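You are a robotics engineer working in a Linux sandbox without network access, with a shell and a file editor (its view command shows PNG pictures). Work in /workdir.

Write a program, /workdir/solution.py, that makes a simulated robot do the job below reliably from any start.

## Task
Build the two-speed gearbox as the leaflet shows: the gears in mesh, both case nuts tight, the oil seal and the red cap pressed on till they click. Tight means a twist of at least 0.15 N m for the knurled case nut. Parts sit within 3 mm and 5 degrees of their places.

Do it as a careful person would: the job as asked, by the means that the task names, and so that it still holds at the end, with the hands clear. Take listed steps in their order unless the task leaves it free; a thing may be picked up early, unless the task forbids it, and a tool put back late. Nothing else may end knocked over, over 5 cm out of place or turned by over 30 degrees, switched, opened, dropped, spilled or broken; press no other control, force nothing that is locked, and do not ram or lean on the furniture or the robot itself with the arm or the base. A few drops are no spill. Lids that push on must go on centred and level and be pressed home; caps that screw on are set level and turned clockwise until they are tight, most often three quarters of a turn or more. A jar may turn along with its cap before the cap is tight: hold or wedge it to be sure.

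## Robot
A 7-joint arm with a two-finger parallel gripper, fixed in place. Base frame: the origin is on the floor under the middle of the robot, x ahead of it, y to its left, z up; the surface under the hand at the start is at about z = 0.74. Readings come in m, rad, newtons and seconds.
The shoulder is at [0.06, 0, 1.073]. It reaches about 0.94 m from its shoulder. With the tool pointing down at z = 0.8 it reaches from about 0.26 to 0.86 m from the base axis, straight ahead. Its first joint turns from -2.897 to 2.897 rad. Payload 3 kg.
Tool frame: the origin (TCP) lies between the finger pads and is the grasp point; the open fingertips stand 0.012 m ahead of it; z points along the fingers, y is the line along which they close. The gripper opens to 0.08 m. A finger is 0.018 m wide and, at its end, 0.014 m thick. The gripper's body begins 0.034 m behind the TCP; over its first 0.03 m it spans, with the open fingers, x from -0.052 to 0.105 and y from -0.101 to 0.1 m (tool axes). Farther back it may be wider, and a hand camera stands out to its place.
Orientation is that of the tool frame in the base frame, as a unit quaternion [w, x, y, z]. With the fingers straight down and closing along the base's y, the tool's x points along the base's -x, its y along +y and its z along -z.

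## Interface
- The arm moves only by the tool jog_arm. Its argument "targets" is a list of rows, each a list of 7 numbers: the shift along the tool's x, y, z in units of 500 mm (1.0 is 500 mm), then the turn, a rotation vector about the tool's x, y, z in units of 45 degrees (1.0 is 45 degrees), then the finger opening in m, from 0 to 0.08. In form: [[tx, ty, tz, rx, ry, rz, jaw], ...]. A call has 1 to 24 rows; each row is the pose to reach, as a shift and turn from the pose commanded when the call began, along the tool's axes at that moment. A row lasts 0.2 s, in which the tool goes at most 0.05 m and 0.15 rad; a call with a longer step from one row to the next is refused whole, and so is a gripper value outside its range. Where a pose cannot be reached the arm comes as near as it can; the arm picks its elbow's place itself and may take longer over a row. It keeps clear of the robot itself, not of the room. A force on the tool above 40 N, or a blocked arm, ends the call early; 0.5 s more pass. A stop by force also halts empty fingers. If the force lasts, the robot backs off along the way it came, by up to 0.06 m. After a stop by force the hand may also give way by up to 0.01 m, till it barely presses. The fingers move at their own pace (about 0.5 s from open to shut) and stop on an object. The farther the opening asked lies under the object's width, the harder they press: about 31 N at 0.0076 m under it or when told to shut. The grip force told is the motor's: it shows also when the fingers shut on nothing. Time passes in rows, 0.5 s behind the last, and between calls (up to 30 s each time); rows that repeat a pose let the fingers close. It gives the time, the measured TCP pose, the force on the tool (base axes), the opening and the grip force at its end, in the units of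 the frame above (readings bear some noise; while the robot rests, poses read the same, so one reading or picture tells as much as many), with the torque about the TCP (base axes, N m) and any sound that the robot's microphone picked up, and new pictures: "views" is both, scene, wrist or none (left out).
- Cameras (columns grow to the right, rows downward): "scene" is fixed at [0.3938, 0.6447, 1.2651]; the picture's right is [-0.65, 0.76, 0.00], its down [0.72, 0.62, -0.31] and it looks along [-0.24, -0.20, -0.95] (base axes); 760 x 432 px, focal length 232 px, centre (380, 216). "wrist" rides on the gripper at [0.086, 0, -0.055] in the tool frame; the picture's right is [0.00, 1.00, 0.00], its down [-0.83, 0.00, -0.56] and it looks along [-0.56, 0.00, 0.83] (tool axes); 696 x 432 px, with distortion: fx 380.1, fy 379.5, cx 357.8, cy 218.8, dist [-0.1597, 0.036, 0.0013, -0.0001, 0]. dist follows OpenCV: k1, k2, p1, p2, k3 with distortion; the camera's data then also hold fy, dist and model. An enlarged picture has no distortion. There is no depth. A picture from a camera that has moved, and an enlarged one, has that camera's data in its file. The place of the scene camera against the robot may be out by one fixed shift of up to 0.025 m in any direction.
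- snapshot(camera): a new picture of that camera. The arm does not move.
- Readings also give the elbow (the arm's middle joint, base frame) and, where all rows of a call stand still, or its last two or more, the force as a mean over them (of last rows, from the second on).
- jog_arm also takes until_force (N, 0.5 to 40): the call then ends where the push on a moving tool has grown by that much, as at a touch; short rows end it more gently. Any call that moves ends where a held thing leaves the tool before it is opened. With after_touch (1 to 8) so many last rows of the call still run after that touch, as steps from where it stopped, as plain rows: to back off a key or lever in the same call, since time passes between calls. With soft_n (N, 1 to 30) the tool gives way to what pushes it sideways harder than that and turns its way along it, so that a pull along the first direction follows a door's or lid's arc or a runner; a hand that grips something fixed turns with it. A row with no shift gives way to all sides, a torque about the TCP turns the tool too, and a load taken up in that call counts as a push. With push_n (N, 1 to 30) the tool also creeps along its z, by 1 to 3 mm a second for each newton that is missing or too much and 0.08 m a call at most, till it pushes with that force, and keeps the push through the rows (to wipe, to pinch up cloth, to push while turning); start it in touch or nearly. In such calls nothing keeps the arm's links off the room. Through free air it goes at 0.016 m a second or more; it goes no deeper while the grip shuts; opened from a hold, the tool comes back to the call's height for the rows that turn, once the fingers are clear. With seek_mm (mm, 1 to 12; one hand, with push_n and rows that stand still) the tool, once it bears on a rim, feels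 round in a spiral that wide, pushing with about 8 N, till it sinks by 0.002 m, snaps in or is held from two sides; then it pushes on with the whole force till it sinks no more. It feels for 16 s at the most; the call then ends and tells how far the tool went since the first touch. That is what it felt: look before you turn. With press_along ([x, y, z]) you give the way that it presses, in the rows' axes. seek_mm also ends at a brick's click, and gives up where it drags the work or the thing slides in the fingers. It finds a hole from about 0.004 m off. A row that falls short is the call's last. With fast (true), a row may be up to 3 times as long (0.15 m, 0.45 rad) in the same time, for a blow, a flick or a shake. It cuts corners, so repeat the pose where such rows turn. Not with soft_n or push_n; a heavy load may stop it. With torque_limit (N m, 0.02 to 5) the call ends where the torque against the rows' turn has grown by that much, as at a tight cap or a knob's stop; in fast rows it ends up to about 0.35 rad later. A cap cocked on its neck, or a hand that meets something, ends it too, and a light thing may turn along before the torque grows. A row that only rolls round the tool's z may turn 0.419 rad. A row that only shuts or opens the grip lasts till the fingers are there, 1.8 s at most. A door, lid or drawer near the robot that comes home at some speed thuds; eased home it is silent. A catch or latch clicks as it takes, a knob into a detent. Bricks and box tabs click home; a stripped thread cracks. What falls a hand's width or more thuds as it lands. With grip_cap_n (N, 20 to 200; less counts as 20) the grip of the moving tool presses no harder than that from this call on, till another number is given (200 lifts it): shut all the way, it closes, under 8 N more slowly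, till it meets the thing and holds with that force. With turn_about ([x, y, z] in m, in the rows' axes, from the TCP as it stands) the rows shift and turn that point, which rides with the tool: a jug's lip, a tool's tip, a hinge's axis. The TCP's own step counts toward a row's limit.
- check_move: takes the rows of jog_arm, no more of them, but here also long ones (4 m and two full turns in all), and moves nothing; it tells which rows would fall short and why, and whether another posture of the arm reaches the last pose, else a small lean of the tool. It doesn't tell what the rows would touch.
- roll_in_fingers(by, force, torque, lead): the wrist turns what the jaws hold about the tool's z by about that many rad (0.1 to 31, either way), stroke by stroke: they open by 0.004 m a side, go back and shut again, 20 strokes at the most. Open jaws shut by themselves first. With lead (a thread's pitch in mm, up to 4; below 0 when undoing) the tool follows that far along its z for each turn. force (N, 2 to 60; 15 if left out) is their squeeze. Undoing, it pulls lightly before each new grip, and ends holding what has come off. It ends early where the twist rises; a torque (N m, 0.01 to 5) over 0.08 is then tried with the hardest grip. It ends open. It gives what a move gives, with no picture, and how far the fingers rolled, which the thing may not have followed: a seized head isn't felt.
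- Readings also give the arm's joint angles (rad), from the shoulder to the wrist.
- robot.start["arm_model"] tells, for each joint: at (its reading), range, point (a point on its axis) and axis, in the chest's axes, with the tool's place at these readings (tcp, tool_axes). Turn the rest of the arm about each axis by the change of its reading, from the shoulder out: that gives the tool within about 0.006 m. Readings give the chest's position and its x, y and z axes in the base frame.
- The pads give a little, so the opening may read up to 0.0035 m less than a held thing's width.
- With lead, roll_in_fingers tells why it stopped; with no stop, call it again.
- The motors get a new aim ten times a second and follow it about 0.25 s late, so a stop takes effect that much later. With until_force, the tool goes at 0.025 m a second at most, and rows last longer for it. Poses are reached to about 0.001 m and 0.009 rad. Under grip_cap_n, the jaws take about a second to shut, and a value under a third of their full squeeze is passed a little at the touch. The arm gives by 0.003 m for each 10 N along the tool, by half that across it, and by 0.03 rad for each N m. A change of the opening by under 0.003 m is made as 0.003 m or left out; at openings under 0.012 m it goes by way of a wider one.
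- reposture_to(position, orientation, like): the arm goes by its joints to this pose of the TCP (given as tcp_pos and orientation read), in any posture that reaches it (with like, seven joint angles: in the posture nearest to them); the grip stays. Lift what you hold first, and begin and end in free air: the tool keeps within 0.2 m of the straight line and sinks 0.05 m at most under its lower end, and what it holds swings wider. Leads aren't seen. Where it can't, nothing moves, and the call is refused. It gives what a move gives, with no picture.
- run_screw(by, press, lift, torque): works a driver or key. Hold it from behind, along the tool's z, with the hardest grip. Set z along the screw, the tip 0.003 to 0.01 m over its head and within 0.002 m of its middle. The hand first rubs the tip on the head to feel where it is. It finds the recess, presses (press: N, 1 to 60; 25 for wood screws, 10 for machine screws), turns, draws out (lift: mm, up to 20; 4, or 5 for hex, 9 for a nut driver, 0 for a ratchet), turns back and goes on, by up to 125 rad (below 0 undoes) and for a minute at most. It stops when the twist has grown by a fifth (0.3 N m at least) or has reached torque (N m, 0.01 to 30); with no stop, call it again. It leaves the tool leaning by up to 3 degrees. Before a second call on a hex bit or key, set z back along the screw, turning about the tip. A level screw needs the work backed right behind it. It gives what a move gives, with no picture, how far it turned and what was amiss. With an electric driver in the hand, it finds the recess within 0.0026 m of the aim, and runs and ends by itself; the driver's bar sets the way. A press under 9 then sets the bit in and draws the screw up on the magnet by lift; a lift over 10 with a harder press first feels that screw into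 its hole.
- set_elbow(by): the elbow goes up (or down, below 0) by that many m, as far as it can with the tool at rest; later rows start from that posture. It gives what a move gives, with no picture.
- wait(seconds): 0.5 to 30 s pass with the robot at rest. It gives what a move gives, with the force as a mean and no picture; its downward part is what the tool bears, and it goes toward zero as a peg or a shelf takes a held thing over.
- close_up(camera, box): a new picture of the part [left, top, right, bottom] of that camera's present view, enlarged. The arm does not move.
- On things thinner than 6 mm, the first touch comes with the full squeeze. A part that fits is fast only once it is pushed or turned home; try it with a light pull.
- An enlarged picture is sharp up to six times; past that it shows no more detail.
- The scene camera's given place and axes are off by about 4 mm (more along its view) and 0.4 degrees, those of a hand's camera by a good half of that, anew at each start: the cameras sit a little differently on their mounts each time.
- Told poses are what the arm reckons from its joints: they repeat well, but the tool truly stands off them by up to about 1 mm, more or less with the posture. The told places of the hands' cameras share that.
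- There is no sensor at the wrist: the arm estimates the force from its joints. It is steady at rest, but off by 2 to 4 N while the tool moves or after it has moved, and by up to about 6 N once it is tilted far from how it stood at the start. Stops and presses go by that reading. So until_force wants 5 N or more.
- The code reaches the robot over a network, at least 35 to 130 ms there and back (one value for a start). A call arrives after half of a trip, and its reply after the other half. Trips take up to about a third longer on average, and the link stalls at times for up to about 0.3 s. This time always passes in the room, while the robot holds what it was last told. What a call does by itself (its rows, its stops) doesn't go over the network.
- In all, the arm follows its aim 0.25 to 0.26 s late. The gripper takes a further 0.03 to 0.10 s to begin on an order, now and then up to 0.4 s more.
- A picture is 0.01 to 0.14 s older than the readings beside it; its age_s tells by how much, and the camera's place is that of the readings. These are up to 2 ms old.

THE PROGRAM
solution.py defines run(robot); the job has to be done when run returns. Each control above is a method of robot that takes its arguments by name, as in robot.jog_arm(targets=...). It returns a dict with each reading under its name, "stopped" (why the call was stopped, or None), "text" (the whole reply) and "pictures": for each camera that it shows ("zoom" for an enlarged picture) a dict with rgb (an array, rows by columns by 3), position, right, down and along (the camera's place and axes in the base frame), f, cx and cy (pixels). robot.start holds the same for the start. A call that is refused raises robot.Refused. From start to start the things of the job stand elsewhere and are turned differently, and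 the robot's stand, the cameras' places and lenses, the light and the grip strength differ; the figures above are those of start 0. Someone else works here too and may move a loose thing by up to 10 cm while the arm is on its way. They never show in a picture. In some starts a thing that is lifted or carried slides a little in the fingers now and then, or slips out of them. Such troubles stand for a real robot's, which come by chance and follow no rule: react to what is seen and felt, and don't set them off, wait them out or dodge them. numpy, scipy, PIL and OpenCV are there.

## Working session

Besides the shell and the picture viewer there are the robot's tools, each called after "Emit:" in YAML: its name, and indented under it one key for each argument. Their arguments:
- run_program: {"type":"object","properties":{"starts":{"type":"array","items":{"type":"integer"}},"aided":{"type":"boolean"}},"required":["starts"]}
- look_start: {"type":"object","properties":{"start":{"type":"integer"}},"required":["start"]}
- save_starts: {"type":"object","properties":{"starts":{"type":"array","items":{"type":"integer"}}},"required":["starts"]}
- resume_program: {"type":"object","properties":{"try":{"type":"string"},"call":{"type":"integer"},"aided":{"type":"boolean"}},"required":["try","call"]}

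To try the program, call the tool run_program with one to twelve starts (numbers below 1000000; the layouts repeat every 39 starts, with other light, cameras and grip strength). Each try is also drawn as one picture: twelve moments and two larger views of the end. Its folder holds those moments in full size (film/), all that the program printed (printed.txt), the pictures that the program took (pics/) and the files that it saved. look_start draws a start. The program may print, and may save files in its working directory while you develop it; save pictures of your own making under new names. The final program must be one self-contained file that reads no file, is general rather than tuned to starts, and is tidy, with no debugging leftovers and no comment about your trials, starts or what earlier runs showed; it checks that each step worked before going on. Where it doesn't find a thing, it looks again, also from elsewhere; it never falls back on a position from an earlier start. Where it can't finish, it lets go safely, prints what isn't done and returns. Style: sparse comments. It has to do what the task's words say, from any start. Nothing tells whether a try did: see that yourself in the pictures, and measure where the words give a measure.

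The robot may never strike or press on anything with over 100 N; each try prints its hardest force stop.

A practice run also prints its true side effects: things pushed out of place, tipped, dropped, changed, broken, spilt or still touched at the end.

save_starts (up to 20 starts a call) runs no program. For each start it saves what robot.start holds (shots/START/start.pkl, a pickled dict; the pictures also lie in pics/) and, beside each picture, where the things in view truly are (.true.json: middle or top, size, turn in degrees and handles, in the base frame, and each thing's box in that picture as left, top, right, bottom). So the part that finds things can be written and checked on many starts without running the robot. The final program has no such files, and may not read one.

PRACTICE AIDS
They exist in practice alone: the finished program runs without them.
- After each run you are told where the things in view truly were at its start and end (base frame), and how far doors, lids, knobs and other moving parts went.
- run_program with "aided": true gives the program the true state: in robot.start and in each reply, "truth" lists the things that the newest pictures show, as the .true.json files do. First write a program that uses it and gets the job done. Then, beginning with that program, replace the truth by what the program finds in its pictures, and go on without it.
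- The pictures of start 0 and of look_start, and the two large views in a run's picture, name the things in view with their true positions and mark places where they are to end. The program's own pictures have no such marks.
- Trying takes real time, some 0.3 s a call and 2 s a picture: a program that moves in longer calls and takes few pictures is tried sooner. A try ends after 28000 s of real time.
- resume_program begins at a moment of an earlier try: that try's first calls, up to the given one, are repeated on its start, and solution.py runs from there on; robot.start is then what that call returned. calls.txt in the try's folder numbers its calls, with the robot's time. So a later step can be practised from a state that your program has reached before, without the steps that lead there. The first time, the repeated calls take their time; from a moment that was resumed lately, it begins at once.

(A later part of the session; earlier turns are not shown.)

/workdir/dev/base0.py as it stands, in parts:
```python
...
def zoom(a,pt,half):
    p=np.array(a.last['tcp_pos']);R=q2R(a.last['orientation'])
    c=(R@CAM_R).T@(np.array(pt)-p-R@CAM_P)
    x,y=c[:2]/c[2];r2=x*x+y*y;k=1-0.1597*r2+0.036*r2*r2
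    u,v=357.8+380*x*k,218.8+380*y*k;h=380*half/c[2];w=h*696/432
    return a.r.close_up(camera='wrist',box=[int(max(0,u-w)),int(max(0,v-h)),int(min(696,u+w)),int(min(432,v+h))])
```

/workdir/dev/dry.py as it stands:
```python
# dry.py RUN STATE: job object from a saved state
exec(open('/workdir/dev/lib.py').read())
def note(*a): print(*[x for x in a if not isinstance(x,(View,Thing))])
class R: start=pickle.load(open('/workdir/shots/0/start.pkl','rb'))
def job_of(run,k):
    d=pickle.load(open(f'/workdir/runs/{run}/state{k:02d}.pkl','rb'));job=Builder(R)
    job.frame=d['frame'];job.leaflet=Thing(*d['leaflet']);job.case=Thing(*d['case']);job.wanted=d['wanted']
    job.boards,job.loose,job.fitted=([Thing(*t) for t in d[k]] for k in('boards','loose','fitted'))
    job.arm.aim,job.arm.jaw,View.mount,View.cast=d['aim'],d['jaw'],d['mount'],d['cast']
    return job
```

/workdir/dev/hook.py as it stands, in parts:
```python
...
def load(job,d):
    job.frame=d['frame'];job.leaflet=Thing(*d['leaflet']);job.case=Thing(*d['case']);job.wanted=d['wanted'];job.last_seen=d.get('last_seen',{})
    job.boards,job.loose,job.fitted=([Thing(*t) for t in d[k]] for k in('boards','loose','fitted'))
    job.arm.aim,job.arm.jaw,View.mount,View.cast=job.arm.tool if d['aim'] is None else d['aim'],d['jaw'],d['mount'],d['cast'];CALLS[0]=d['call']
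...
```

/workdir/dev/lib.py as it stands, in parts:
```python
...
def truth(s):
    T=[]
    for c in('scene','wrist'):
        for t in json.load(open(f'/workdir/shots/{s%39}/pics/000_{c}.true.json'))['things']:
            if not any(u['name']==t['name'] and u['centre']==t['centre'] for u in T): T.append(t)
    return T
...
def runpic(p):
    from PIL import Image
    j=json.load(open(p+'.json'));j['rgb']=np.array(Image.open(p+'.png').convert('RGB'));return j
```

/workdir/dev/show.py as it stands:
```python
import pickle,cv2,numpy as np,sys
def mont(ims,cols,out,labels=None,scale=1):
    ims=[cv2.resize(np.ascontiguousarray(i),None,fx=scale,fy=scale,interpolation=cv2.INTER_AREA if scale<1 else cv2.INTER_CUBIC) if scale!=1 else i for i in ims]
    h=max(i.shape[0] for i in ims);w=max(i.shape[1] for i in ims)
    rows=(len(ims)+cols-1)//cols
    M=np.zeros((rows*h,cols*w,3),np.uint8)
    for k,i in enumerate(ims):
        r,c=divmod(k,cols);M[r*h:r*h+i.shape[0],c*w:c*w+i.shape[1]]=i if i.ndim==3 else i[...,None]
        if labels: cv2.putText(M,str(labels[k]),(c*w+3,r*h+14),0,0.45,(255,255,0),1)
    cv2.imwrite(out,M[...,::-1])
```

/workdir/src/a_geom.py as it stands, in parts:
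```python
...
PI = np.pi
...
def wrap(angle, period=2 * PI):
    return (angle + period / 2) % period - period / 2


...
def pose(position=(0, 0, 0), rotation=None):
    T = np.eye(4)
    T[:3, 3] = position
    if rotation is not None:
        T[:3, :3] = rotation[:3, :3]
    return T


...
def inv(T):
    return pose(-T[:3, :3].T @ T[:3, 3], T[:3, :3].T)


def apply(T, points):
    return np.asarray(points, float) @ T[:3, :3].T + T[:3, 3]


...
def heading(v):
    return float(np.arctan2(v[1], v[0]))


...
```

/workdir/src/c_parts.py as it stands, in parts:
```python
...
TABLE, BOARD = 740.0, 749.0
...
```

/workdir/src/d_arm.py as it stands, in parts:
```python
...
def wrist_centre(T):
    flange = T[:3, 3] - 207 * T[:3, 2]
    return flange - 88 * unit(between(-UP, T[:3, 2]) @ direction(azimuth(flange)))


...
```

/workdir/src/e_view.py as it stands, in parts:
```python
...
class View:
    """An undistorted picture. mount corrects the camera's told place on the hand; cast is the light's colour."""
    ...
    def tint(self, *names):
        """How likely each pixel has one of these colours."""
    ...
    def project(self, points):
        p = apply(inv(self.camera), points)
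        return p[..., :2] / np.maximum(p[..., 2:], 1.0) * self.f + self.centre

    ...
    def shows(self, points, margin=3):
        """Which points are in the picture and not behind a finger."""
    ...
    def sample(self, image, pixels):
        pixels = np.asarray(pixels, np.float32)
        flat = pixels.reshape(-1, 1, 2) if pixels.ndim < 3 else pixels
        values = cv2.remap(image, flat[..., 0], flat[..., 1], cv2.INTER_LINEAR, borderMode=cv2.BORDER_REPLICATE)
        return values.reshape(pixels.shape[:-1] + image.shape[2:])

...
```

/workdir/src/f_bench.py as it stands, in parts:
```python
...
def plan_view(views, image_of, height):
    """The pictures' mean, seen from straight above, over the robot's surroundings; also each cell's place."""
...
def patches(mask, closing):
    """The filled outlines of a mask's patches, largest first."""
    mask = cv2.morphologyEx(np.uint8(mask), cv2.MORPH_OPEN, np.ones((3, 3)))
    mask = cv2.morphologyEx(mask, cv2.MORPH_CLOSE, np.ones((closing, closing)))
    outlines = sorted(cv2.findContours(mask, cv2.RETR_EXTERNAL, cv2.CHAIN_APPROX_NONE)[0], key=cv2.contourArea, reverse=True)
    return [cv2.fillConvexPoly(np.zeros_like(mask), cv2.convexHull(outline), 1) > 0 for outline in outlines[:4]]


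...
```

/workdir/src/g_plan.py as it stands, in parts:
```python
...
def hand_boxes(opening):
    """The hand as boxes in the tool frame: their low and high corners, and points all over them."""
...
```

```bash
cd /workdir; cat src/f_bench.py
```

```text
# ---------------------------------------------------------------- the bench

GRID = 2.5
STANDING = (40, 40, 0.3, 0.002, 0.002, 0.3)


def plan_view(views, image_of, height):
    """The pictures' mean, seen from straight above, over the robot's surroundings; also each cell's place."""
    steps = np.arange(-1150, 1150, GRID, dtype=np.float32)
    places = np.dstack([*np.meshgrid(steps, steps), np.full((len(steps),) * 2, np.float32(height))])
    images, strips = [image_of(view) for view in views], []
    for strip in np.array_split(places, 20):
        shown = [view.shows(strip) for view in views]
        total = sum(view.sample(image, view.project(strip)) * seen for view, image, seen in zip(views, images, shown))
        strips.append(total / np.maximum(sum(shown), 1))
    return np.vstack(strips), places


def patches(mask, closing):
    """The filled outlines of a mask's patches, largest first."""
    mask = cv2.morphologyEx(np.uint8(mask), cv2.MORPH_OPEN, np.ones((3, 3)))
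    mask = cv2.morphologyEx(mask, cv2.MORPH_CLOSE, np.ones((closing, closing)))
    outlines = sorted(cv2.findContours(mask, cv2.RETR_EXTERNAL, cv2.CHAIN_APPROX_NONE)[0], key=cv2.contourArea, reverse=True)
    return [cv2.fillConvexPoly(np.zeros_like(mask), cv2.convexHull(outline), 1) > 0 for outline in outlines[:4]]


def read_bench(views):
    """From overview pictures: the bench's frame, its boards, the leaflet and the case's place; None if they don't show."""
    for _ in range(2):
        wood = np.vstack([view.chroma()[view.tint("wood") > 0.9] for view in views])
        green = np.vstack([view.chroma()[view.tint("table") > 0.9] for view in views])
        if min(len(wood), len(green)) < 2000:
            return None
        View.cast = View.cast + (np.median(wood, 0) - TINTS["wood"] + np.median(green, 0) - TINTS["table"]) / 2
        for view in views:
            view.forget()
    green, places = plan_view(views, lambda view: view.tint("table"), TABLE)
    table = patches(green > 0.5, 9)[0]
    boards = []
    for patch in patches((plan_view(views, lambda view: view.tint("wood"), BOARD)[0] > 0.45) & table, 5):
        centre, sides, angle = cv2.minAreaRect(places[patch][:, :2].copy())
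        if 255 < min(sides) and max(sides) < 345:
            T = pose((*centre, TABLE), spin(np.radians(angle)))
            boards.append(fit(SHAPES["board"], T, views, (25, 15, 8, 5), STANDING))
    if len(boards) != 2:
        return None
    boards.sort(key=lambda T: -azimuth(T[:3, 3]))
    along = heading(boards[1][:3, 3] - boards[0][:3, 3])
    boards = [T @ spin(PI / 2 * round((along - heading(T[:3, 0])) / (PI / 2))) for T in boards]
    frame = pose((boards[0][:3, 3] + boards[1][:3, 3]) / 2, spin(along + np.mean([wrap(heading(T[:3, 0]) - along) for T in boards])))
    blue = plan_view(views, lambda view: view.tint("blue"), TABLE + 12)[0] * table
    blue[apply(inv(frame), places)[..., 1] > 230] = 0
    case = places.reshape(-1, 3)[cv2.blur(blue, (64, 64)).argmax()].astype(float)
    paper = plan_view(views, lambda view: view.tint("grey") * (view.log[..., 1] > np.median(view.log[..., 1])), BOARD)[0]
    sheets = patches((paper > 0.7) & table & (apply(inv(frame), places)[..., 1] > 130), 11)
    if not sheets:
        return None
    sheet = apply(inv(frame), places[sheets[0]])
    foot = sheet[sheet[:, 1] < sheet[:, 1].min() + 60]
    T = frame @ pose(((foot[:, 0].min() + foot[:, 0].max()) / 2, foot[:, 1].min() + 8, 10), rot([LEAFLET_SLOPE, 0, 0]))
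    leaflet = fit(SHAPES["leaflet"], T, views, (25, 15, 8, 5), (30, 30, 2, 0.02, 0.002, 0.2), frame)
    return frame, [Thing("holder board", boards[0]), Thing("gear board", boards[1])], Thing("leaflet", leaflet), case


def find_case(view, near):
    shape, label = SHAPES["case"], [[x, -66, 12] for x in np.linspace(-38, 38, 20)]
    turns = [pose((*near[:2], TABLE), spin(k * PI / 36)) for k in range(72)]
    found = [fit(shape, T, [view], (5, 3, 2), STANDING) for T in search(view, shape, ("grey", "blue"), turns, 50)[:6]]
    return max(found, key=lambda T: support(shape, T, [view]) + 0.3 * view.sample(view.tint("brass"), view.project(apply(T, label))).mean())


def ground(boards, points, margin=0.0):
    """The height of the table or board under each point."""
    on_board = [np.abs(apply(inv(board.pose), points)[..., :2]).max(-1) < 150 + margin for board in boards]
    return np.where(np.any(on_board, 0), BOARD, TABLE)


# ---------------------------------------------------------------- finding parts

SURE, LIKELY = 0.55, 0.3


def attitudes(kind, leaning):
    """The rotations to try for a part: standing, or leaning and lying."""
    leans = kind.leans if leaning else ((0, 1), (180, 1))[:1 + (kind.leans is TUMBLING)]
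    phases = min(kind.phases, 3) if leaning else kind.phases
    return [rot(direction(2 * PI * k / count) * np.radians(angle)) @ rot([0, 0, kind.period * n / phases])
            for angle, count in leans for k in range(count) for n in range(phases)]


def own_colour(thing, views, blockers=()):
    """The share of a part that shows in its colour."""
    shares, filling = [], apply(thing.pose, thing.shape.filling)
    for view in views:
        tint = np.maximum(view.tint(*KINDS[thing.name].colours), np.float32(0.7) * (view.rgb.max(-1) > 247))
        shares += list(view.sample(tint, view.project(filling))[in_sight(view, filling, blockers)])
    return float(np.sum(shares) / (len(shares) + 2))


def likeness(thing, view, blockers=()):
    """How well a picture bears out a part on the bench, by its edges and by its colour against the ground."""
    outside = view.sample(view.tint(*KINDS[thing.name].colours), surround(view, thing.shape, thing.pose)).mean()
    colour = min(1.0, (2.5 if "shaft" in thing.name else 1.25) * own_colour(thing, [view])) * (1 - 0.7 * outside)
    return support(thing.shape, thing.pose, [view], blockers) * (0.2 + 0.8 * colour)


def presence(thing, views, blockers):
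    """How well the pictures bear out a part on the gearbox, where the ground may have its colour."""
    colour = own_colour(thing, views, blockers) / (0.68 if thing.name == "gasket" else 0.4)
    return support(thing.shape, thing.pose, views, blockers) * min(1.0, colour) ** 2


def locate(name, view, near, radius, boards, leaning):
    """The best pose of a standing or a leaning part within radius of a place, after its likeness."""
    kind, shape, poses, found = KINDS[name], SHAPES[name], [], []
    for R in attitudes(kind, leaning):
        T = pose((0, 0, 0), R) @ pose(-shape.middle)
        rise = np.ptp(apply(T, shape.points)[:, 2]) / 2
        height = TABLE + rise + 4 * (abs(R[2, 2]) < 0.1) if leaning else ground(boards, near) + kind.raised + rise
        poses.append(shifted(T, view.onto(view.project(near), height)))
    for T in search(view, shape, kind.colours, poses, radius)[:5 if leaning else 3] if poses else []:
        thing = refined(Thing(name, T), view, boards, 0.15 if leaning or shape.radius > 50 else 0.03)
        found.append((likeness(thing, view, boards) - 0.03 * leaning, thing))
    return max(found, key=lambda pair: pair[0], default=(0.0, None))


def refined(thing, view, boards, lean):
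    """The part fitted to a picture, and set down on the surface that it seems to rest on."""
    shape, kind = thing.shape, KINDS[thing.name]
    T = fit(shape, thing.pose, [view], (3.5, 2.5, 1.5, 1, 0.7)[int(shape.radius < 50):], (9, 9, 3, lean, lean, 0.2), blockers=boards)
    if T[2, 2] < 0 and not kind.sided:
        T = T @ pose(2 * shape.middle, FLIP)
    axis, middle = T[:3, 2] * np.sign(T[2, 2]), apply(T, shape.middle)
    level = angle_between(axis, UP) < (0.035 if shape.radius > 50 else 0.07)
    rested = pose(middle, between(axis, UP)) @ shifted(T, -middle) if level else T
    points = apply(rested, shape.points)
    lowest = points[points[:, 2].argmin()]
    floor = ground(boards, middle) if level else ground(boards, lowest, -2)
    gap = min(floor - lowest[2], BOARD + kind.raised - lowest[2], key=abs) if kind.raised else floor - lowest[2]
    if abs(gap) < 1 + 0.018 * norm(view.eye - middle):
        rested = shifted(rested, view.onto(view.project(middle), middle[2] + gap) - middle)
        lean = 0.002 if level else 0.02
        T = fit(shape, rested, [view], (1, 0.7), (3, 3, 0.1, lean, lean, 0.1), blockers=boards)
    return Thing(thing.name, T)


def recognise(part, view, boards, others):
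    """What a close picture shows where a part is thought to be, after its likeness; it may be one of the others."""
    again, leaning = refined(part, view, boards, 0.15 if tilt(part.pose) > 0.03 else 0.03), tilt(part.pose) > 0.1
    found = [(likeness(again, view, boards), again), locate(part.name, view, part.middle, 12, boards, False)]
    if max(score for score, _ in found) < SURE + 0.05 or leaning:
        found.append(locate(part.name, view, part.middle, 12, boards, True))
    best = max(found, key=lambda pair: pair[0])
    for name in others if best[0] < SURE + 0.05 else ():
        score, other = locate(name, view, part.middle, 14, boards, leaning)
        if score > max(SURE, best[0] + 0.15) and norm((other.middle - part.middle)[:2]) < 20:
            best = score, other
    return best


def in_fingers(held, view):
    """A held part fitted to a picture, after its score; it may have slid and swung between the pads."""
    shape, kind, best = held.shape, KINDS[held.name], (-1.0, None)
    wide, turns = shape.radius > 50, (0, -0.25, 0.25, 0.5) if 0 < kind.period < 2 else (0,)
    pivot = apply(inv(held.pose), (0, 0, TIP - 3)) if wide else None
    for slid in (False, True):
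        pitches = np.array((0, -0.15, 0.15, -0.3, 0.3, -0.5, 0.5)[:1 + 6 * slid]) * (0.35 if wide else 1)
        poses = [view.tool @ pose(rotation=rot([0, pitch, swing])) @ held.pose @ spin(turn * kind.period)
                 for pitch in pitches for turn in turns for swing in (0, -0.05, 0.05, -0.1, 0.1)[:1 + 4 * (wide and slid)]]
        slack = (4, 1.5 if wide else 0.5, 4, 0.03, 0.15, 0.1) if slid else (0.5, 0.35, 0.5, 0.01, 0.02, 0.08)
        for T in poses if wide else poses[:1] + search(view, shape, kind.colours, poses, 10 if slid else 3)[:3]:
            T = fit(shape, T, [view], (5, 3, 2, 1.2, 0.8, 0.5, 0.5)[2 * (not wide):], slack, view.tool, pivot=pivot)
            best = max(best, (support(shape, T, [view]) - 0.02 * slid, Thing(held.name, T)), key=lambda pair: pair[0])
        if best[0] > SURE + 0.1:
            break
    return best


def with_bore(thing, view, blockers=()):
    """A gear turned by whole teeth till its six-sided bore agrees with the picture too."""
    if thing.name not in ("pinion", "small brass gear", "sprocket"):
        return thing
    period = KINDS[thing.name].period
    turns = [thing.pose @ spin(k * period) for k in range(2 if thing.name == "sprocket" else round(2 * PI / period))]
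    hub = hub_of(thing.name)
    return Thing(thing.name, max(turns, key=lambda T: support(hub, T, [view], blockers)))


@functools.cache
def hub_of(name):
    outer, *_, hole = SHAPES[name].pieces
    return Shape([Piece(CIRCLE, turned(0, hole.z[-1], 11), drawn=[]), hole], 0.4)


def look_alikes(name, names):
    return [other for other in sorted(set(names) - {name})
            if KINDS[other].colours[0] == KINDS[name].colours[0] and 0.6 < SHAPES[other].extent / SHAPES[name].extent < 1.67]


def blots(view, name):
    """Places in a picture where a blot of a part's colour and size lies, each after its strength."""
    kind, shape = KINDS[name], SHAPES[name]
    scale = view.scale(view.onto(view.centre, BOARD))
    size = min(shape.radius, 45) * scale
    tint = view.tint(*kind.colours[:1]) if name == "bearing" else view.tint(*kind.colours)
    if kind.colours[0] in ("grey", "brass"):
        tint = np.maximum(tint, np.float32(0.6) * (view.rgb.max(-1) > 247))
    shrink = max(1, int(size / 6))
    tint, size = cv2.blur(tint, (shrink, shrink))[::shrink, ::shrink], size / shrink
    strength = cv2.GaussianBlur(tint, (0, 0), 0.8 * size) - cv2.GaussianBlur(tint, (0, 0), 1.9 * size)
    y, x = np.nonzero((strength > 0.03) & (strength == cv2.dilate(strength, np.ones((int(1.5 * size) | 1,) * 2))))
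    pixels = np.c_[x, y] * shrink
    room = np.minimum(pixels, view.size - pixels).min(1) / scale
    places = view.onto(pixels, BOARD + min(shape.height / 2, 25))
    return [(s * min(1, r / (shape.extent + 8)), p) for s, r, p in zip(strength[y, x], room, places) if r > 0.6 * shape.radius + 3]


def covers(thing, place, margin):
    """Whether a place lies within a thing's outline as seen from above."""
    hull = cv2.convexHull(np.float32(thing.skin[:, :2]))
    if thing.name == "gasket" and OUTLINE.size_at(apply(inv(thing.pose), place)[:2]) < 19 - margin:
        return False
    return cv2.pointPolygonTest(hull, tuple(map(float, place[:2])), True) > -margin


def rummage(name, views, gearbox):
    """The best pose of a part that lies anyhow on the gearbox, after its presence; the first views look steeply down."""
    kind, shape, case, seeds, found = KINDS[name], SHAPES[name], gearbox[0], [], []
    top = max(thing.skin[:, 2].max() for thing in gearbox if "shaft" not in thing.name)
    for view in views[:2]:
        seen = [edge_terms(view, thing.shape, thing.pose, 0.6, [t for t in gearbox if t is not thing], 3000) for thing in gearbox]
        explained = np.vstack([points[strength > 0.3] for points, _, _, strength in seen])
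        for height in np.arange(TABLE + 22, top, 28):
            poses = [pose((*case.pose[:2, 3], height), R) @ pose(-shape.middle) for R in attitudes(kind, False) + attitudes(kind, True)]
            for T in search(view, shape, kind.colours, poses, 92, explained)[:6]:
                middle = apply(T, shape.middle)
                seeds += [shifted(T, view.onto(view.project(middle), height + up) - middle) for up in np.arange(-18, 19, 3)]
    reaches = (8, 5, 3.5, 2.5, 1.5, 1, 0.7)[2 * (shape.radius < 50):]
    seeds.sort(key=lambda T: -support(shape, T, views, (), 2 * reaches[0] / 3) * (0.3 + own_colour(Thing(name, T), views)))
    for T in seeds:
        if len(found) < 16 and not clashes(Thing(name, T), gearbox, 3.0) and all(apart(T, seed) > 5 for _, _, seed in found):
            thing = Thing(name, fit(shape, T, views, reaches, (9, 9, 9, 0.3, 0.3, 0.3), blockers=gearbox))
            found.append((presence(thing, views, gearbox) * (not clashes(thing, gearbox, 1.2)), thing, T))
    return max(found, key=lambda entry: entry[0], default=(0.0, None))[:2]


def clashes(thing, others, depth):
    """Whether a thing reaches that deep into one of the others, or lies where its like does."""
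    skin = thing.skin
    return any(other.shape.solid(apply(inv(other.pose), skin), depth).mean() > 0.03
               or (other.name == thing.name and norm(other.middle - thing.middle) < 6) for other in others)


def take_stock(views, wanted, boards, taken, disproved):
    """The wanted parts (names, with repeats) that the pictures show clear of the things taken."""
    found, guesses = [], []
    for leaning in (False, True):
        for name in sorted(set(wanted), key=lambda name: (-SHAPES[name].radius, -SHAPES[name].height)):
            seeds, tried = [(*blot, view) for view in views for blot in blots(view, name)], []
            for _, place, view in sorted(seeds, key=lambda seed: -seed[0]):
                if sum(thing.name == name for thing in found) >= wanted.count(name) or len(tried) >= 24:
                    break
                if any(covers(thing, place, 2) for thing in taken + found) or sum(norm(place - p) < 20 for p in tried) >= 2:
                    continue
                tried.append(place)
                score, thing = locate(name, view, place, 8 + 0.35 * SHAPES[name].extent, boards, leaning)
                if score > SURE:
                    found.append(thing)
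                elif score > 0.2 and not any(wrong.name == name and covers(wrong, thing.middle, 5) for wrong in disproved):
                    guesses.append((score, thing))
    for _, guess in sorted(guesses, key=lambda pair: -pair[0]):
        if (sum(thing.name == guess.name for thing in found) < wanted.count(guess.name)
                and not any(covers(thing, guess.middle, 2) for thing in taken + found)):
            found.append(guess)
    return found
```

```bash
cd /workdir; cat src/c_parts.py | sed -n '60,127p'; python3 - <<'E'
exec(open('dev/lib.py').read())
for s in range(39):
    print(s,[(t['name'].split()[-1],t['tilt']) for t in truth(s) if t.get('tilt',0)>35 and 'leaflet' not in t['name']],end='; ')
E
echo; tail -n +$(grep -n "inspect#113" runs/035_start2/lines.txt | cut -d: -f1) runs/035_start2/lines.txt | grep -v "touch$\|case#\|jog_arm" | cut -c1-110 | head -24
```

```text
}


TIPPED = ((17, 10), (34, 14))
ROLLING = ((17, 8), (35, 12), (55, 12), (90, 24))
TUMBLING = ROLLING + ((125, 12), (145, 12), (163, 8))


def around(width, count=24, first=0.0):
    """Grips across a part's axis: the middle of each, the camera's side and the width held."""
    return [((0, 0), first + 2 * PI * k / count, width) for k in range(count)]


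def along_band():
    spots = [((x, y), 0.0) for x in (-6, 8, 15, 22) for y in (-46, 46)]
    spots += [((32 + 26 * np.cos(a), side * (20 + 26 * np.sin(a))), side * a + PI / 2) for a in (1.05, 1.3) for side in (1, -1)]
    return [(at, turn + half, 12.5) for at, turn in spots for half in (0, PI)]


@dataclass
class Kind:
    """How a part looks, may lie and is held."""
    colours: tuple
    leans: tuple            # (degrees, directions to try)
    grips: list
    tip: float              # height of the fingertips over the part's foot
    span: tuple             # the heights between which the fingers may bear on it
    period: float = 0.0     # the turn after which its outline repeats
    phases: int = 1
    count: int = 1
    raised: float = 0.0     # height of its rest over the board
    sided: bool = False     # has a right way up


KINDS = {
    "bearing": Kind(("blue", "grey"), TIPPED, around(32), 5.5, (0.7, 9.3), count=2),
    "lay shaft": Kind(("grey",), ((92, 40),), around(13, 6), 25, (12, 42), PI / 3, 4, sided=True),
    "main shaft": Kind(("grey",), ((91, 48),), around(12), 46, (45, 66), PI / 3, 4, raised=1, sided=True),
    "large gear": Kind(("grey",), TIPPED, around(55.7, 26), 2, (0, 9), 2 * PI / 26, 3),
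    "pinion": Kind(("grey",), TIPPED, around(29.5, 26, PI / 2), 4, (0, 9), 2 * PI / 13, 5),
    "selector ring": Kind(("grey",), ROLLING, around(32), 1.5, (0.4, 11.6), PI / 3, 2),
    "spacer": Kind(("bronze",), ROLLING, around(22), 3, (0.5, 11.5)),
    "small brass gear": Kind(("brass",), TIPPED, around(37.7, 34, PI / 2), 2, (0, 9), 2 * PI / 17, 4),
    "large brass gear": Kind(("brass",), TIPPED, around(47.6, 22), 4, (0, 9), 2 * PI / 22, 3),
    "washer": Kind(("grey",), TIPPED, around(26), -2.5, (0, 2), raised=8),
    "dowel": Kind(("brass",), ((65, 16), (90, 24)), around(8), 11, (0.8, 21.2), count=2),
    "gasket": Kind(("green",), (), along_band(), -2.5, (0, 1.5), 2 * PI, 72, raised=8, sided=True),
    "cover": Kind(("grey",), (), around(34, 2), 37.5, (37, 46), 2 * PI, 72, sided=True),
    "nut": Kind(("grey",), TUMBLING, around(22), 5, (4.4, 12.6), count=2, sided=True),
    "seal": Kind(("deep green", "green"), ROLLING, around(22), 2, (0.7, 7.3)),
    "sprocket": Kind(("grey",), TIPPED, around(51.6, 12), 1.2, (2.4, 5.7), PI / 6, 4),
    "cap": Kind(("red",), TUMBLING, around(18), 2, (0, 10.8), sided=True),
}


class Thing:
    def __init__(self, name, T):
        self.name, self.shape, self.pose = name, SHAPES[name], T

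    @property
    def middle(self):
        return apply(self.pose, self.shape.middle)

    @property
    def skin(self):
        return apply(self.pose, self.shape.skin)


0 []; 1 []; 2 [('bearing', 36)]; 3 []; 4 []; 5 []; 6 []; 7 [('bearing', 37)]; 8 []; 9 [('nut', 90)]; 10 []; 11 [('nut', 51)]; 12 [('pinion', 39)]; 13 []; 14 []; 15 [('spacer', 37)]; 16 []; 17 [('shaft', 94), ('spacer', 90)]; 18 [('dowel', 90)]; 19 []; 20 [('pinion', 36)]; 21 []; 22 []; 23 []; 24 []; 25 []; 26 [('pinion', 39)]; 27 []; 28 [('shaft', 94)]; 29 []; 30 []; 31 []; 32 []; 33 []; 34 [('bearing', 36)]; 35 []; 36 []; 37 []; 38 []; 
535 inspect#113 nut 0.59 [611.4 243.4 826.8] tilt 178
537 inspect#114 nut 0.79 [468.6 469.5 755.4] tilt 0
540 gripped nut 20.50 22 43.80
543 held#115 nut 0.81 -0.49 -0.19 -0.21 | -0.2 0.3 -0.8
547 lower nut 88.70 94.24 [0.2 0.  0. ] -0.60 0.60 1.10 20.50
548 lower nut 88.70 94.24 [0.2 0.  0. ] -0.80 0.70 1.20 20.50
550 lower nut 88.70 94.24 [0.7 0.6 0. ] -0.60 0.50 1.20 20.50
552 lower nut 88.70 94.34 [-0.4  0.6  0. ] -0.50 0.10 0.90 20.50
554 lower nut 88.70 94.14 [-0.4 -0.6  0. ] -0.30 0.20 0.70 20.50
556 lower nut 88.70 94.34 [ 0.7 -0.5  0. ] -0.30 0.10 0.60 20.50
558 lower nut 88.70 93.94 [0.1 1.6 0. ] -0.10 0.50 1.20 20.50
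560 lower nut 88.70 94.14 [-1.4 -0.   0. ] -1.10 -0.10 1.30 20.50
562 lower nut 88.70 94.24 [ 0.2 -1.6  0. ] -0.50 0.00 1.40 20.50
564 lower nut 88.70 94.14 [1.8 0.1 0. ] -0.80 0.60 1.10 20.50
564 TROUBLE the nut does not go in
568 TROUBLE in recover stopped in row 20: the held thing left the tool; the commanded pose is now the measured
575 spot 1 1 [('nut', 0)] missing 0
577 inspect#117 nut 0.73 [577.3  62.7 755.4] tilt 0
579 inspect#118 nut 0.73 [577.5  62.9 755.4] tilt 0
582 gripped nut 20.50 22 43.90
585 held#119 nut 0.84 0.03 0.50 0.03 | 0.4 0.2 -0.7
589 lower nut 88.70 94.13 [ 0.4 -0.3  0. ] -1.20 -0.20 1.30 20.50
590 lower nut 88.70 94.03 [ 0.4 -0.3  0. ] -1.20 -0.30 1.50 20.50
592 lower nut 88.70 93.83 [1.  0.2 0. ] -0.90 0.40 1.20 20.50
```

```bash
cd /workdir; cat > dev/tables.py <<'E'
exec(open('/workdir/dev/lib.py').read())
ims=[]
for s in range(39):
    d=pickle.load(open(f'shots/{s}/start.pkl','rb'));p=d['pictures']['scene'];T=truth(s)
    c=[t for t in T if t['name']=='gearbox case'][0]['centre'];g=[t for t in T if t['name']=='green case gasket' or 'board' in t['name']]
    gb=[t for t in T if t['name']=='gear board']
    yaw=np.radians(gb[0]['yaw']) if gb else np.arctan2(c[1],c[0])-PI/2
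    a=np.arctan2(c[1],c[0])-PI/2;yaw=a+wrap(yaw-a,PI/2)
    xs=np.arange(-1.0,1.0,0.008);ys=np.arange(.7,-.7,-0.008)
    X,Y=np.meshgrid(xs,ys);P=np.stack([c[0]+X*np.cos(yaw)-Y*np.sin(yaw),c[1]+X*np.sin(yaw)+Y*np.cos(yaw),np.full_like(X,0.74)],-1)-p['position']
    z=P@p['along'];z=np.where(z>0.01,z,1e-6)
    im=cv2.remap(p['rgb'],(p['cx']+p['f']*(P@p['right'])/z).astype('f'),(p['cy']+p['f']*(P@p['down'])/z).astype('f'),cv2.INTER_LINEAR)
    b=-np.array(c[:2]);b=(b[0]*np.cos(yaw)+b[1]*np.sin(yaw),-b[0]*np.sin(yaw)+b[1]*np.cos(yaw))
    cv2.circle(im,(int((b[0]+1)/.008),int((.7-b[1])/.008)),3,(255,0,0),-1)
    ims.append(im)
mont(ims,6,'v/m1.png',list(range(39)))
E
python3 dev/tables.py
```

```text
(no output)
```

View /workdir/v/m1.png

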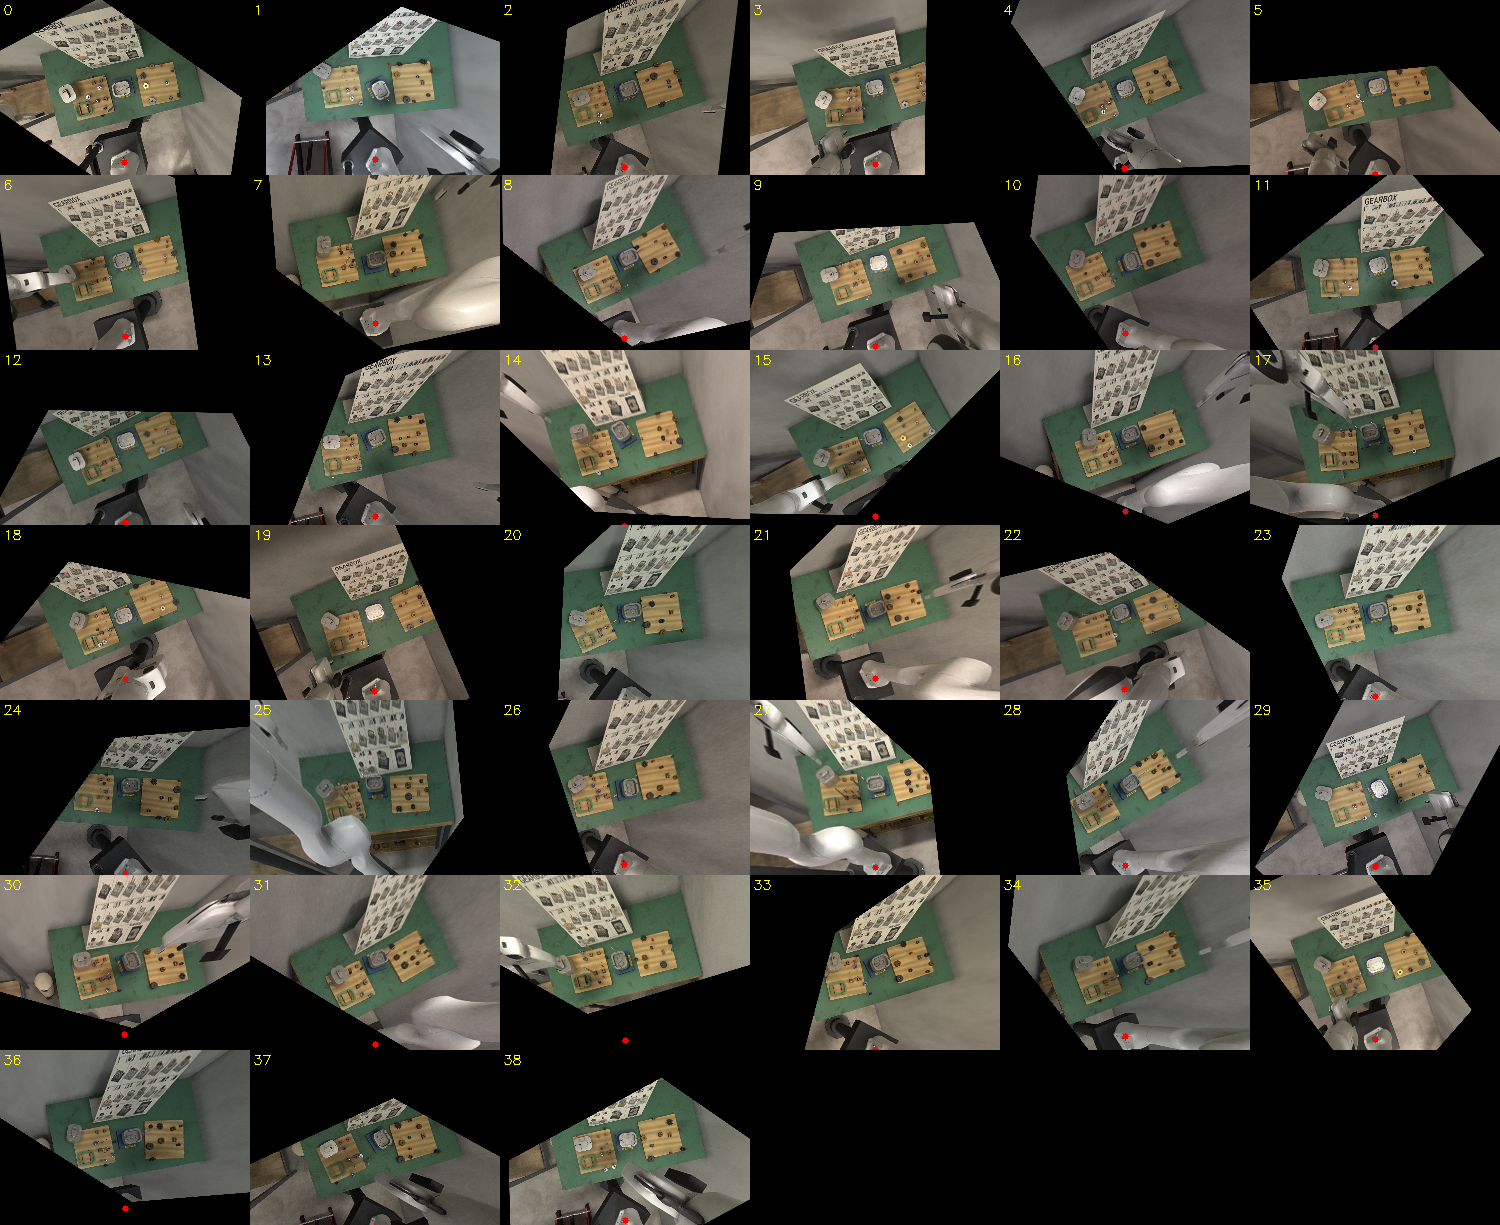

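```bash
cd /workdir; cat src/e_view.py | sed -n '1,112p'; ls runs/035_start7/pics | head -8
```

```text
# ---------------------------------------------------------------- seeing

TINTS = {"wood": (0.17, -0.37), "table": (-0.25, -0.21), "grey": (0.0, -0.06), "brass": (0.22, -0.7),
         "bronze": (0.55, -0.55), "brown": (0.37, -0.38), "green": (-0.43, -0.34), "deep green": (-0.65, -0.24),
         "blue": (-0.22, 0.27), "red": (0.85, -0.05)}


class View:
    """An undistorted picture. mount corrects the camera's told place on the hand; cast is the light's colour."""
    mount, cast = np.eye(4), np.zeros(2)

    def __init__(self, picture, tool=None, opening=80.0):
        self.rgb, self.opening = picture["rgb"], opening
        self.f, self.centre = float(picture["f"]), np.array([picture["cx"], picture["cy"]]) - 0.5
        axes = Rotation.from_matrix(np.c_[picture["right"], picture["down"], picture["along"]]).as_matrix()
        self.tool = None if tool is None else pose(tool[:3, 3], axes @ CAMERA[:3, :3].T)
        self.told = pose(1000 * np.asarray(picture["position"]), axes) if tool is None else self.tool @ CAMERA
        self.forget()

    def forget(self):
        self.size = np.array(self.rgb.shape[1::-1])
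        self.log = np.log(self.rgb.astype(np.float32) + 14)
        self.tensors, self.tints = {}, None

    def cropped(self, point, half, scale):
        """The part round a point, with scale pixels to a millimetre."""
        crop, k, size = copy.copy(self), scale / self.scale(point), 2 * int(half * scale) + 1
        offset = size // 2 - k * self.project(point)
        smooth = cv2.GaussianBlur(self.rgb, (0, 0), 0.4 / k) if k < 0.8 else self.rgb
        crop.rgb = cv2.warpAffine(smooth, np.c_[k * np.eye(2), offset], (size, size), borderMode=cv2.BORDER_REPLICATE)
        crop.f, crop.centre = k * self.f, k * self.centre + offset
        crop.forget()
        return crop

    def chroma(self):
        smooth = cv2.GaussianBlur(self.log, (0, 0), 0.9)
        return smooth[..., ::2] - smooth[..., 1:2] - View.cast.astype(np.float32)

    def tint(self, *names):
        """How likely each pixel has one of these colours."""
        if self.tints is None:
            red, blue = cv2.split(self.chroma())
            odds = [np.exp(-np.minimum((np.square(red - r) + np.square(blue - b)) / 0.012, 80)) for r, b in TINTS.values()]
            total = sum(odds)
            self.tints = {name: np.uint8(255 * odd / total + 0.5) for name, odd in zip(TINTS, odds)}
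        return sum(self.tints[name] / np.float32(255) for name in names)

    @property
    def camera(self):
        return self.told if self.tool is None else self.told @ View.mount

    @property
    def eye(self):
        return self.camera[:3, 3]

    def project(self, points):
        p = apply(inv(self.camera), points)
        return p[..., :2] / np.maximum(p[..., 2:], 1.0) * self.f + self.centre

    def onto(self, pixels, height):
        """Where the rays through the pixels meet a level plane."""
        pixels = np.asarray(pixels, float)
        rays = np.concatenate([(pixels - self.centre) / self.f, np.ones_like(pixels[..., :1])], -1) @ self.camera[:3, :3].T
        return self.eye + rays * (height - self.eye[2]) / np.minimum(rays[..., 2:], -0.05)

    def scale(self, point):
        """Pixels to a millimetre."""
        return self.f / max(20.0, apply(inv(self.camera), point)[2])

    def shows(self, points, margin=3):
        """Which points are in the picture and not behind a finger."""
        pixels = self.project(points)
        shown = ((pixels > margin) & (pixels < self.size - 1 - margin)).all(-1)
        if self.tool is None:
            return shown
        eye = apply(inv(self.tool), self.eye)
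        rays = apply(inv(self.tool), points) - eye
        rays[np.abs(rays) < 1e-6] = 1e-6
        for side in (1, -1):
            for near, far, back, front in ((0.3, 15.5, -9.0, TIP + 0.5), (9.0, 40.0, -45.0, -4.0)):
                a = (np.array([-10, side * (self.opening / 2 + near), back]) - eye) / rays
                b = (np.array([10, side * (self.opening / 2 + far), front]) - eye) / rays
                enter, leave = np.minimum(a, b).max(-1), np.maximum(a, b).min(-1)
                shown &= (enter > leave) | (enter > 1)
        return shown

    def sample(self, image, pixels):
        pixels = np.asarray(pixels, np.float32)
        flat = pixels.reshape(-1, 1, 2) if pixels.ndim < 3 else pixels
        values = cv2.remap(image, flat[..., 0], flat[..., 1], cv2.INTER_LINEAR, borderMode=cv2.BORDER_REPLICATE)
        return values.reshape(pixels.shape[:-1] + image.shape[2:])

    def tensor(self, blur):
        if blur not in self.tensors:
            smooth = cv2.GaussianBlur(self.log, (0, 0), blur)
            gx, gy = (cv2.Sobel(smooth, -1, *order) * (blur / 8) for order in ((1, 0), (0, 1)))
            self.tensors[blur] = np.dstack([(gx * gx).sum(2), (gx * gy).sum(2), (gy * gy).sum(2)])
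        return self.tensors[blur]

    def normals(self, points, tangents):
        along = unit(self.project(points + 0.1 * tangents) - self.project(points))
        return np.c_[-along[:, 1], along[:, 0]]

    def match(self, points, tangents, reach):
        """For each model edge point: its normal, the way to the likeliest edge along it, and that edge's strength."""
        n = self.normals(points, tangents)
        blur = 0.9 if reach < 6 else 1.4 if reach < 14 else 2.5
        step = 0.6 * blur
        ways = np.arange(-int(reach / step) - 1, int(reach / step) + 2) * step
        J = self.sample(self.tensor(blur), self.project(points)[:, None] + n[:, None] * ways[:, None])
        across = J[..., 0] * n[:, :1] ** 2 + 2 * J[..., 1] * n[:, :1] * n[:, 1:] + J[..., 2] * n[:, 1:] ** 2
        edge = np.sqrt(np.maximum(3 * across - 2 * (J[..., 0] + J[..., 2]), 0))
000_scene.json
000_scene.png
000_wrist.json
000_wrist.png
002_zoom.json
002_zoom.png
005_zoom.json
005_zoom.png
```

```bash
cd /workdir; cat > dev/t_table.py <<'E'
exec(open('/workdir/dev/dry.py').read())
ims=[]
for run in ['035_start7','035_start17','035_start2','035_start9','035_start18','035_start28','032_start1','032_start8']:
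    job=job_of(run,0);views=[View(runpic(p[:-4])) for p in sorted(glob.glob(f'runs/{run}/pics/*zoom.png'))[:2]]
    green,places=plan_view(views,lambda v:v.tint('table'),TABLE);table=patches(green>.5,9)[0]
    q=apply(inv(job.frame),places[table]);c,sides,ang=cv2.minAreaRect(np.float32(q[:,:2]))
    print(run,'frame yaw %.1f'%np.degrees(heading(job.frame[:3,0])),'x',q[:,0].min().round(),q[:,0].max().round(),'y',q[:,1].min().round(),q[:,1].max().round(),np.round(sides),round(ang,1),'boards',[np.round(apply(inv(job.frame),b.pose[:3,3])[:2]) for b in job.boards],[round(np.degrees(heading((inv(job.frame)@b.pose)[:3,0])),1) for b in job.boards])
    X,Y=np.meshgrid(np.arange(-800,800,4.),np.arange(600,-500,-4.));P=apply(job.frame,np.dstack([X,Y,0*X]))
    im=sum(v.sample(v.rgb,v.project(P)).astype(float)*v.shows(P)[...,None] for v in views)/np.maximum(1,sum(v.shows(P) for v in views))[...,None]
    ims.append(im.astype('uint8'))
    if run in('035_start7','035_start17'):
        J=np.load(f'runs/{run}/joints.npy');calls=[int(l.split()[0]) for l in open(f'runs/{run}/lines.txt') if 'TROUBLE stopped' in l]
        for c in calls[:7]:
            r=J[J[:,0]==c][0];T=pose(1000*r[8:11],Rotation.from_quat([*r[12:15],r[11]]).as_matrix());pts=apply(inv(job.frame)@T,hand_boxes(80)[2]);k=pts[:,0].argmax()
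            print('   ',c,'tcp',apply(inv(job.frame),T[:3,3]).round(),'max x',pts[k].round(),'local',hand_boxes(80)[2][k],'wrist',apply(inv(job.frame),wrist_centre(T)).round())
mont(ims,4,'v/m1.png')
E
python3 dev/t_table.py
```

```text
035_start7 frame yaw -90.1 x -582.0 604.0 y -253.0 428.0 [1185.  680.] 0.1 boards [array([-277.,    2.]), array([271.,  -4.])] [np.float64(-0.0), np.float64(0.1)]
    176 tcp [438. -98.  84.] max x [608. -48. 290.] local [  55.  -55. -260.] wrist [ 463. -142.  303.]
    179 tcp [437. -97. 106.] max x [607. -46. 310.] local [ -55.  -55. -260.] wrist [ 464. -142.  324.]
    182 tcp [437. -97. 100.] max x [624. -83. 296.] local [  55.  -55. -260.] wrist [ 464. -143.  318.]
    185 tcp [437. -98.  98.] max x [624. -84. 294.] local [  55.  -55. -260.] wrist [ 464. -143.  317.]
    188 tcp [436. -97. 106.] max x [607. -46. 311.] local [ -55.  -55. -260.] wrist [ 464. -142.  325.]
    191 tcp [437. -96.  98.] max x [ 621. -124.  296.] local [ -55.  -55. -260.] wrist [ 464. -142.  317.]
    194 tcp [447. -97.  91.] max x [ 626. -140.  291.] local [ -55.  -55. -260.] wrist [ 475. -143.  310.]
035_start17 frame yaw -49.9 x -605.0 619.0 y -290.0 474.0 [1184.  679.] 4.9 boards [array([-278.,  -27.]), array([278.,  28.])] [np.float64(-4.6), np.float64(4.9)]
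    218 tcp [511.   5. 173.] max x [617.   3. 270.] local [ -19.  101. -100.] wrist [ 456. -107.  360.]
    223 tcp [542. -40. 173.] max x [640. -70. 424.] local [ -55.   55. -260.] wrist [ 489. -131.  371.]
    229 tcp [561.  34. 306.] max x [613.  35. 412.] local [102.7 -17.  -57. ] wrist [393. -24. 444.]
    238 tcp [ 546. -174.  120.] max x [ 627. -179.  207.] local [102.7  17.  -57. ] wrist [ 411. -228.  292.]
    241 tcp [ 546. -171.  123.] max x [ 625. -156.  210.] local [102.7 -17.  -57. ] wrist [ 410. -214.  297.]
    244 tcp [ 548. -194.  121.] max x [ 628. -189.  208.] local [102.7  17.  -57. ] wrist [ 412. -255.  289.]
    247 tcp [ 546. -182.  124.] max x [ 627. -176.  210.] local [102.7 -17.  -57. ] wrist [ 412. -223.  300.]
035_start2 frame yaw -46.0 x -573.0 619.0 y -272.0 425.0 [1191.  682.] 1.0 boards [array([-288.,    9.]), array([285., -10.])] [np.float64(-0.9), np.float64(0.9)]
035_start9 frame yaw 0.6 x -598.0 591.0 y -253.0 435.0 [ 680. 1188.] 89.4 boards [array([-268.,   -2.]), array([270.,  -6.])] [np.float64(-0.7), np.float64(0.3)]
035_start18 frame yaw -91.0 x -600.0 591.0 y -238.0 459.0 [1180.  678.] 1.0 boards [array([-260.,  -26.]), array([264.,  26.])] [np.float64(-1.2), np.float64(1.0)]
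035_start28 frame yaw -90.3 x -577.0 599.0 y -243.0 430.0 [1173.  672.] 0.3 boards [array([-276.,    5.]), array([275.,  -4.])] [np.float64(-1.0), np.float64(0.9)]
032_start1 frame yaw -42.3 x -601.0 624.0 y -275.0 466.0 [ 689. 1200.] 87.3 boards [array([-276.,   25.]), array([277., -27.])] [np.float64(1.1), np.float64(-0.8)]
032_start8 frame yaw -87.9 x -598.0 610.0 y -277.0 450.0 [ 684. 1190.] 87.5 boards [array([-271.,   -5.]), array([266.,   5.])] [np.float64(-2.8), np.float64(3.3)]
```

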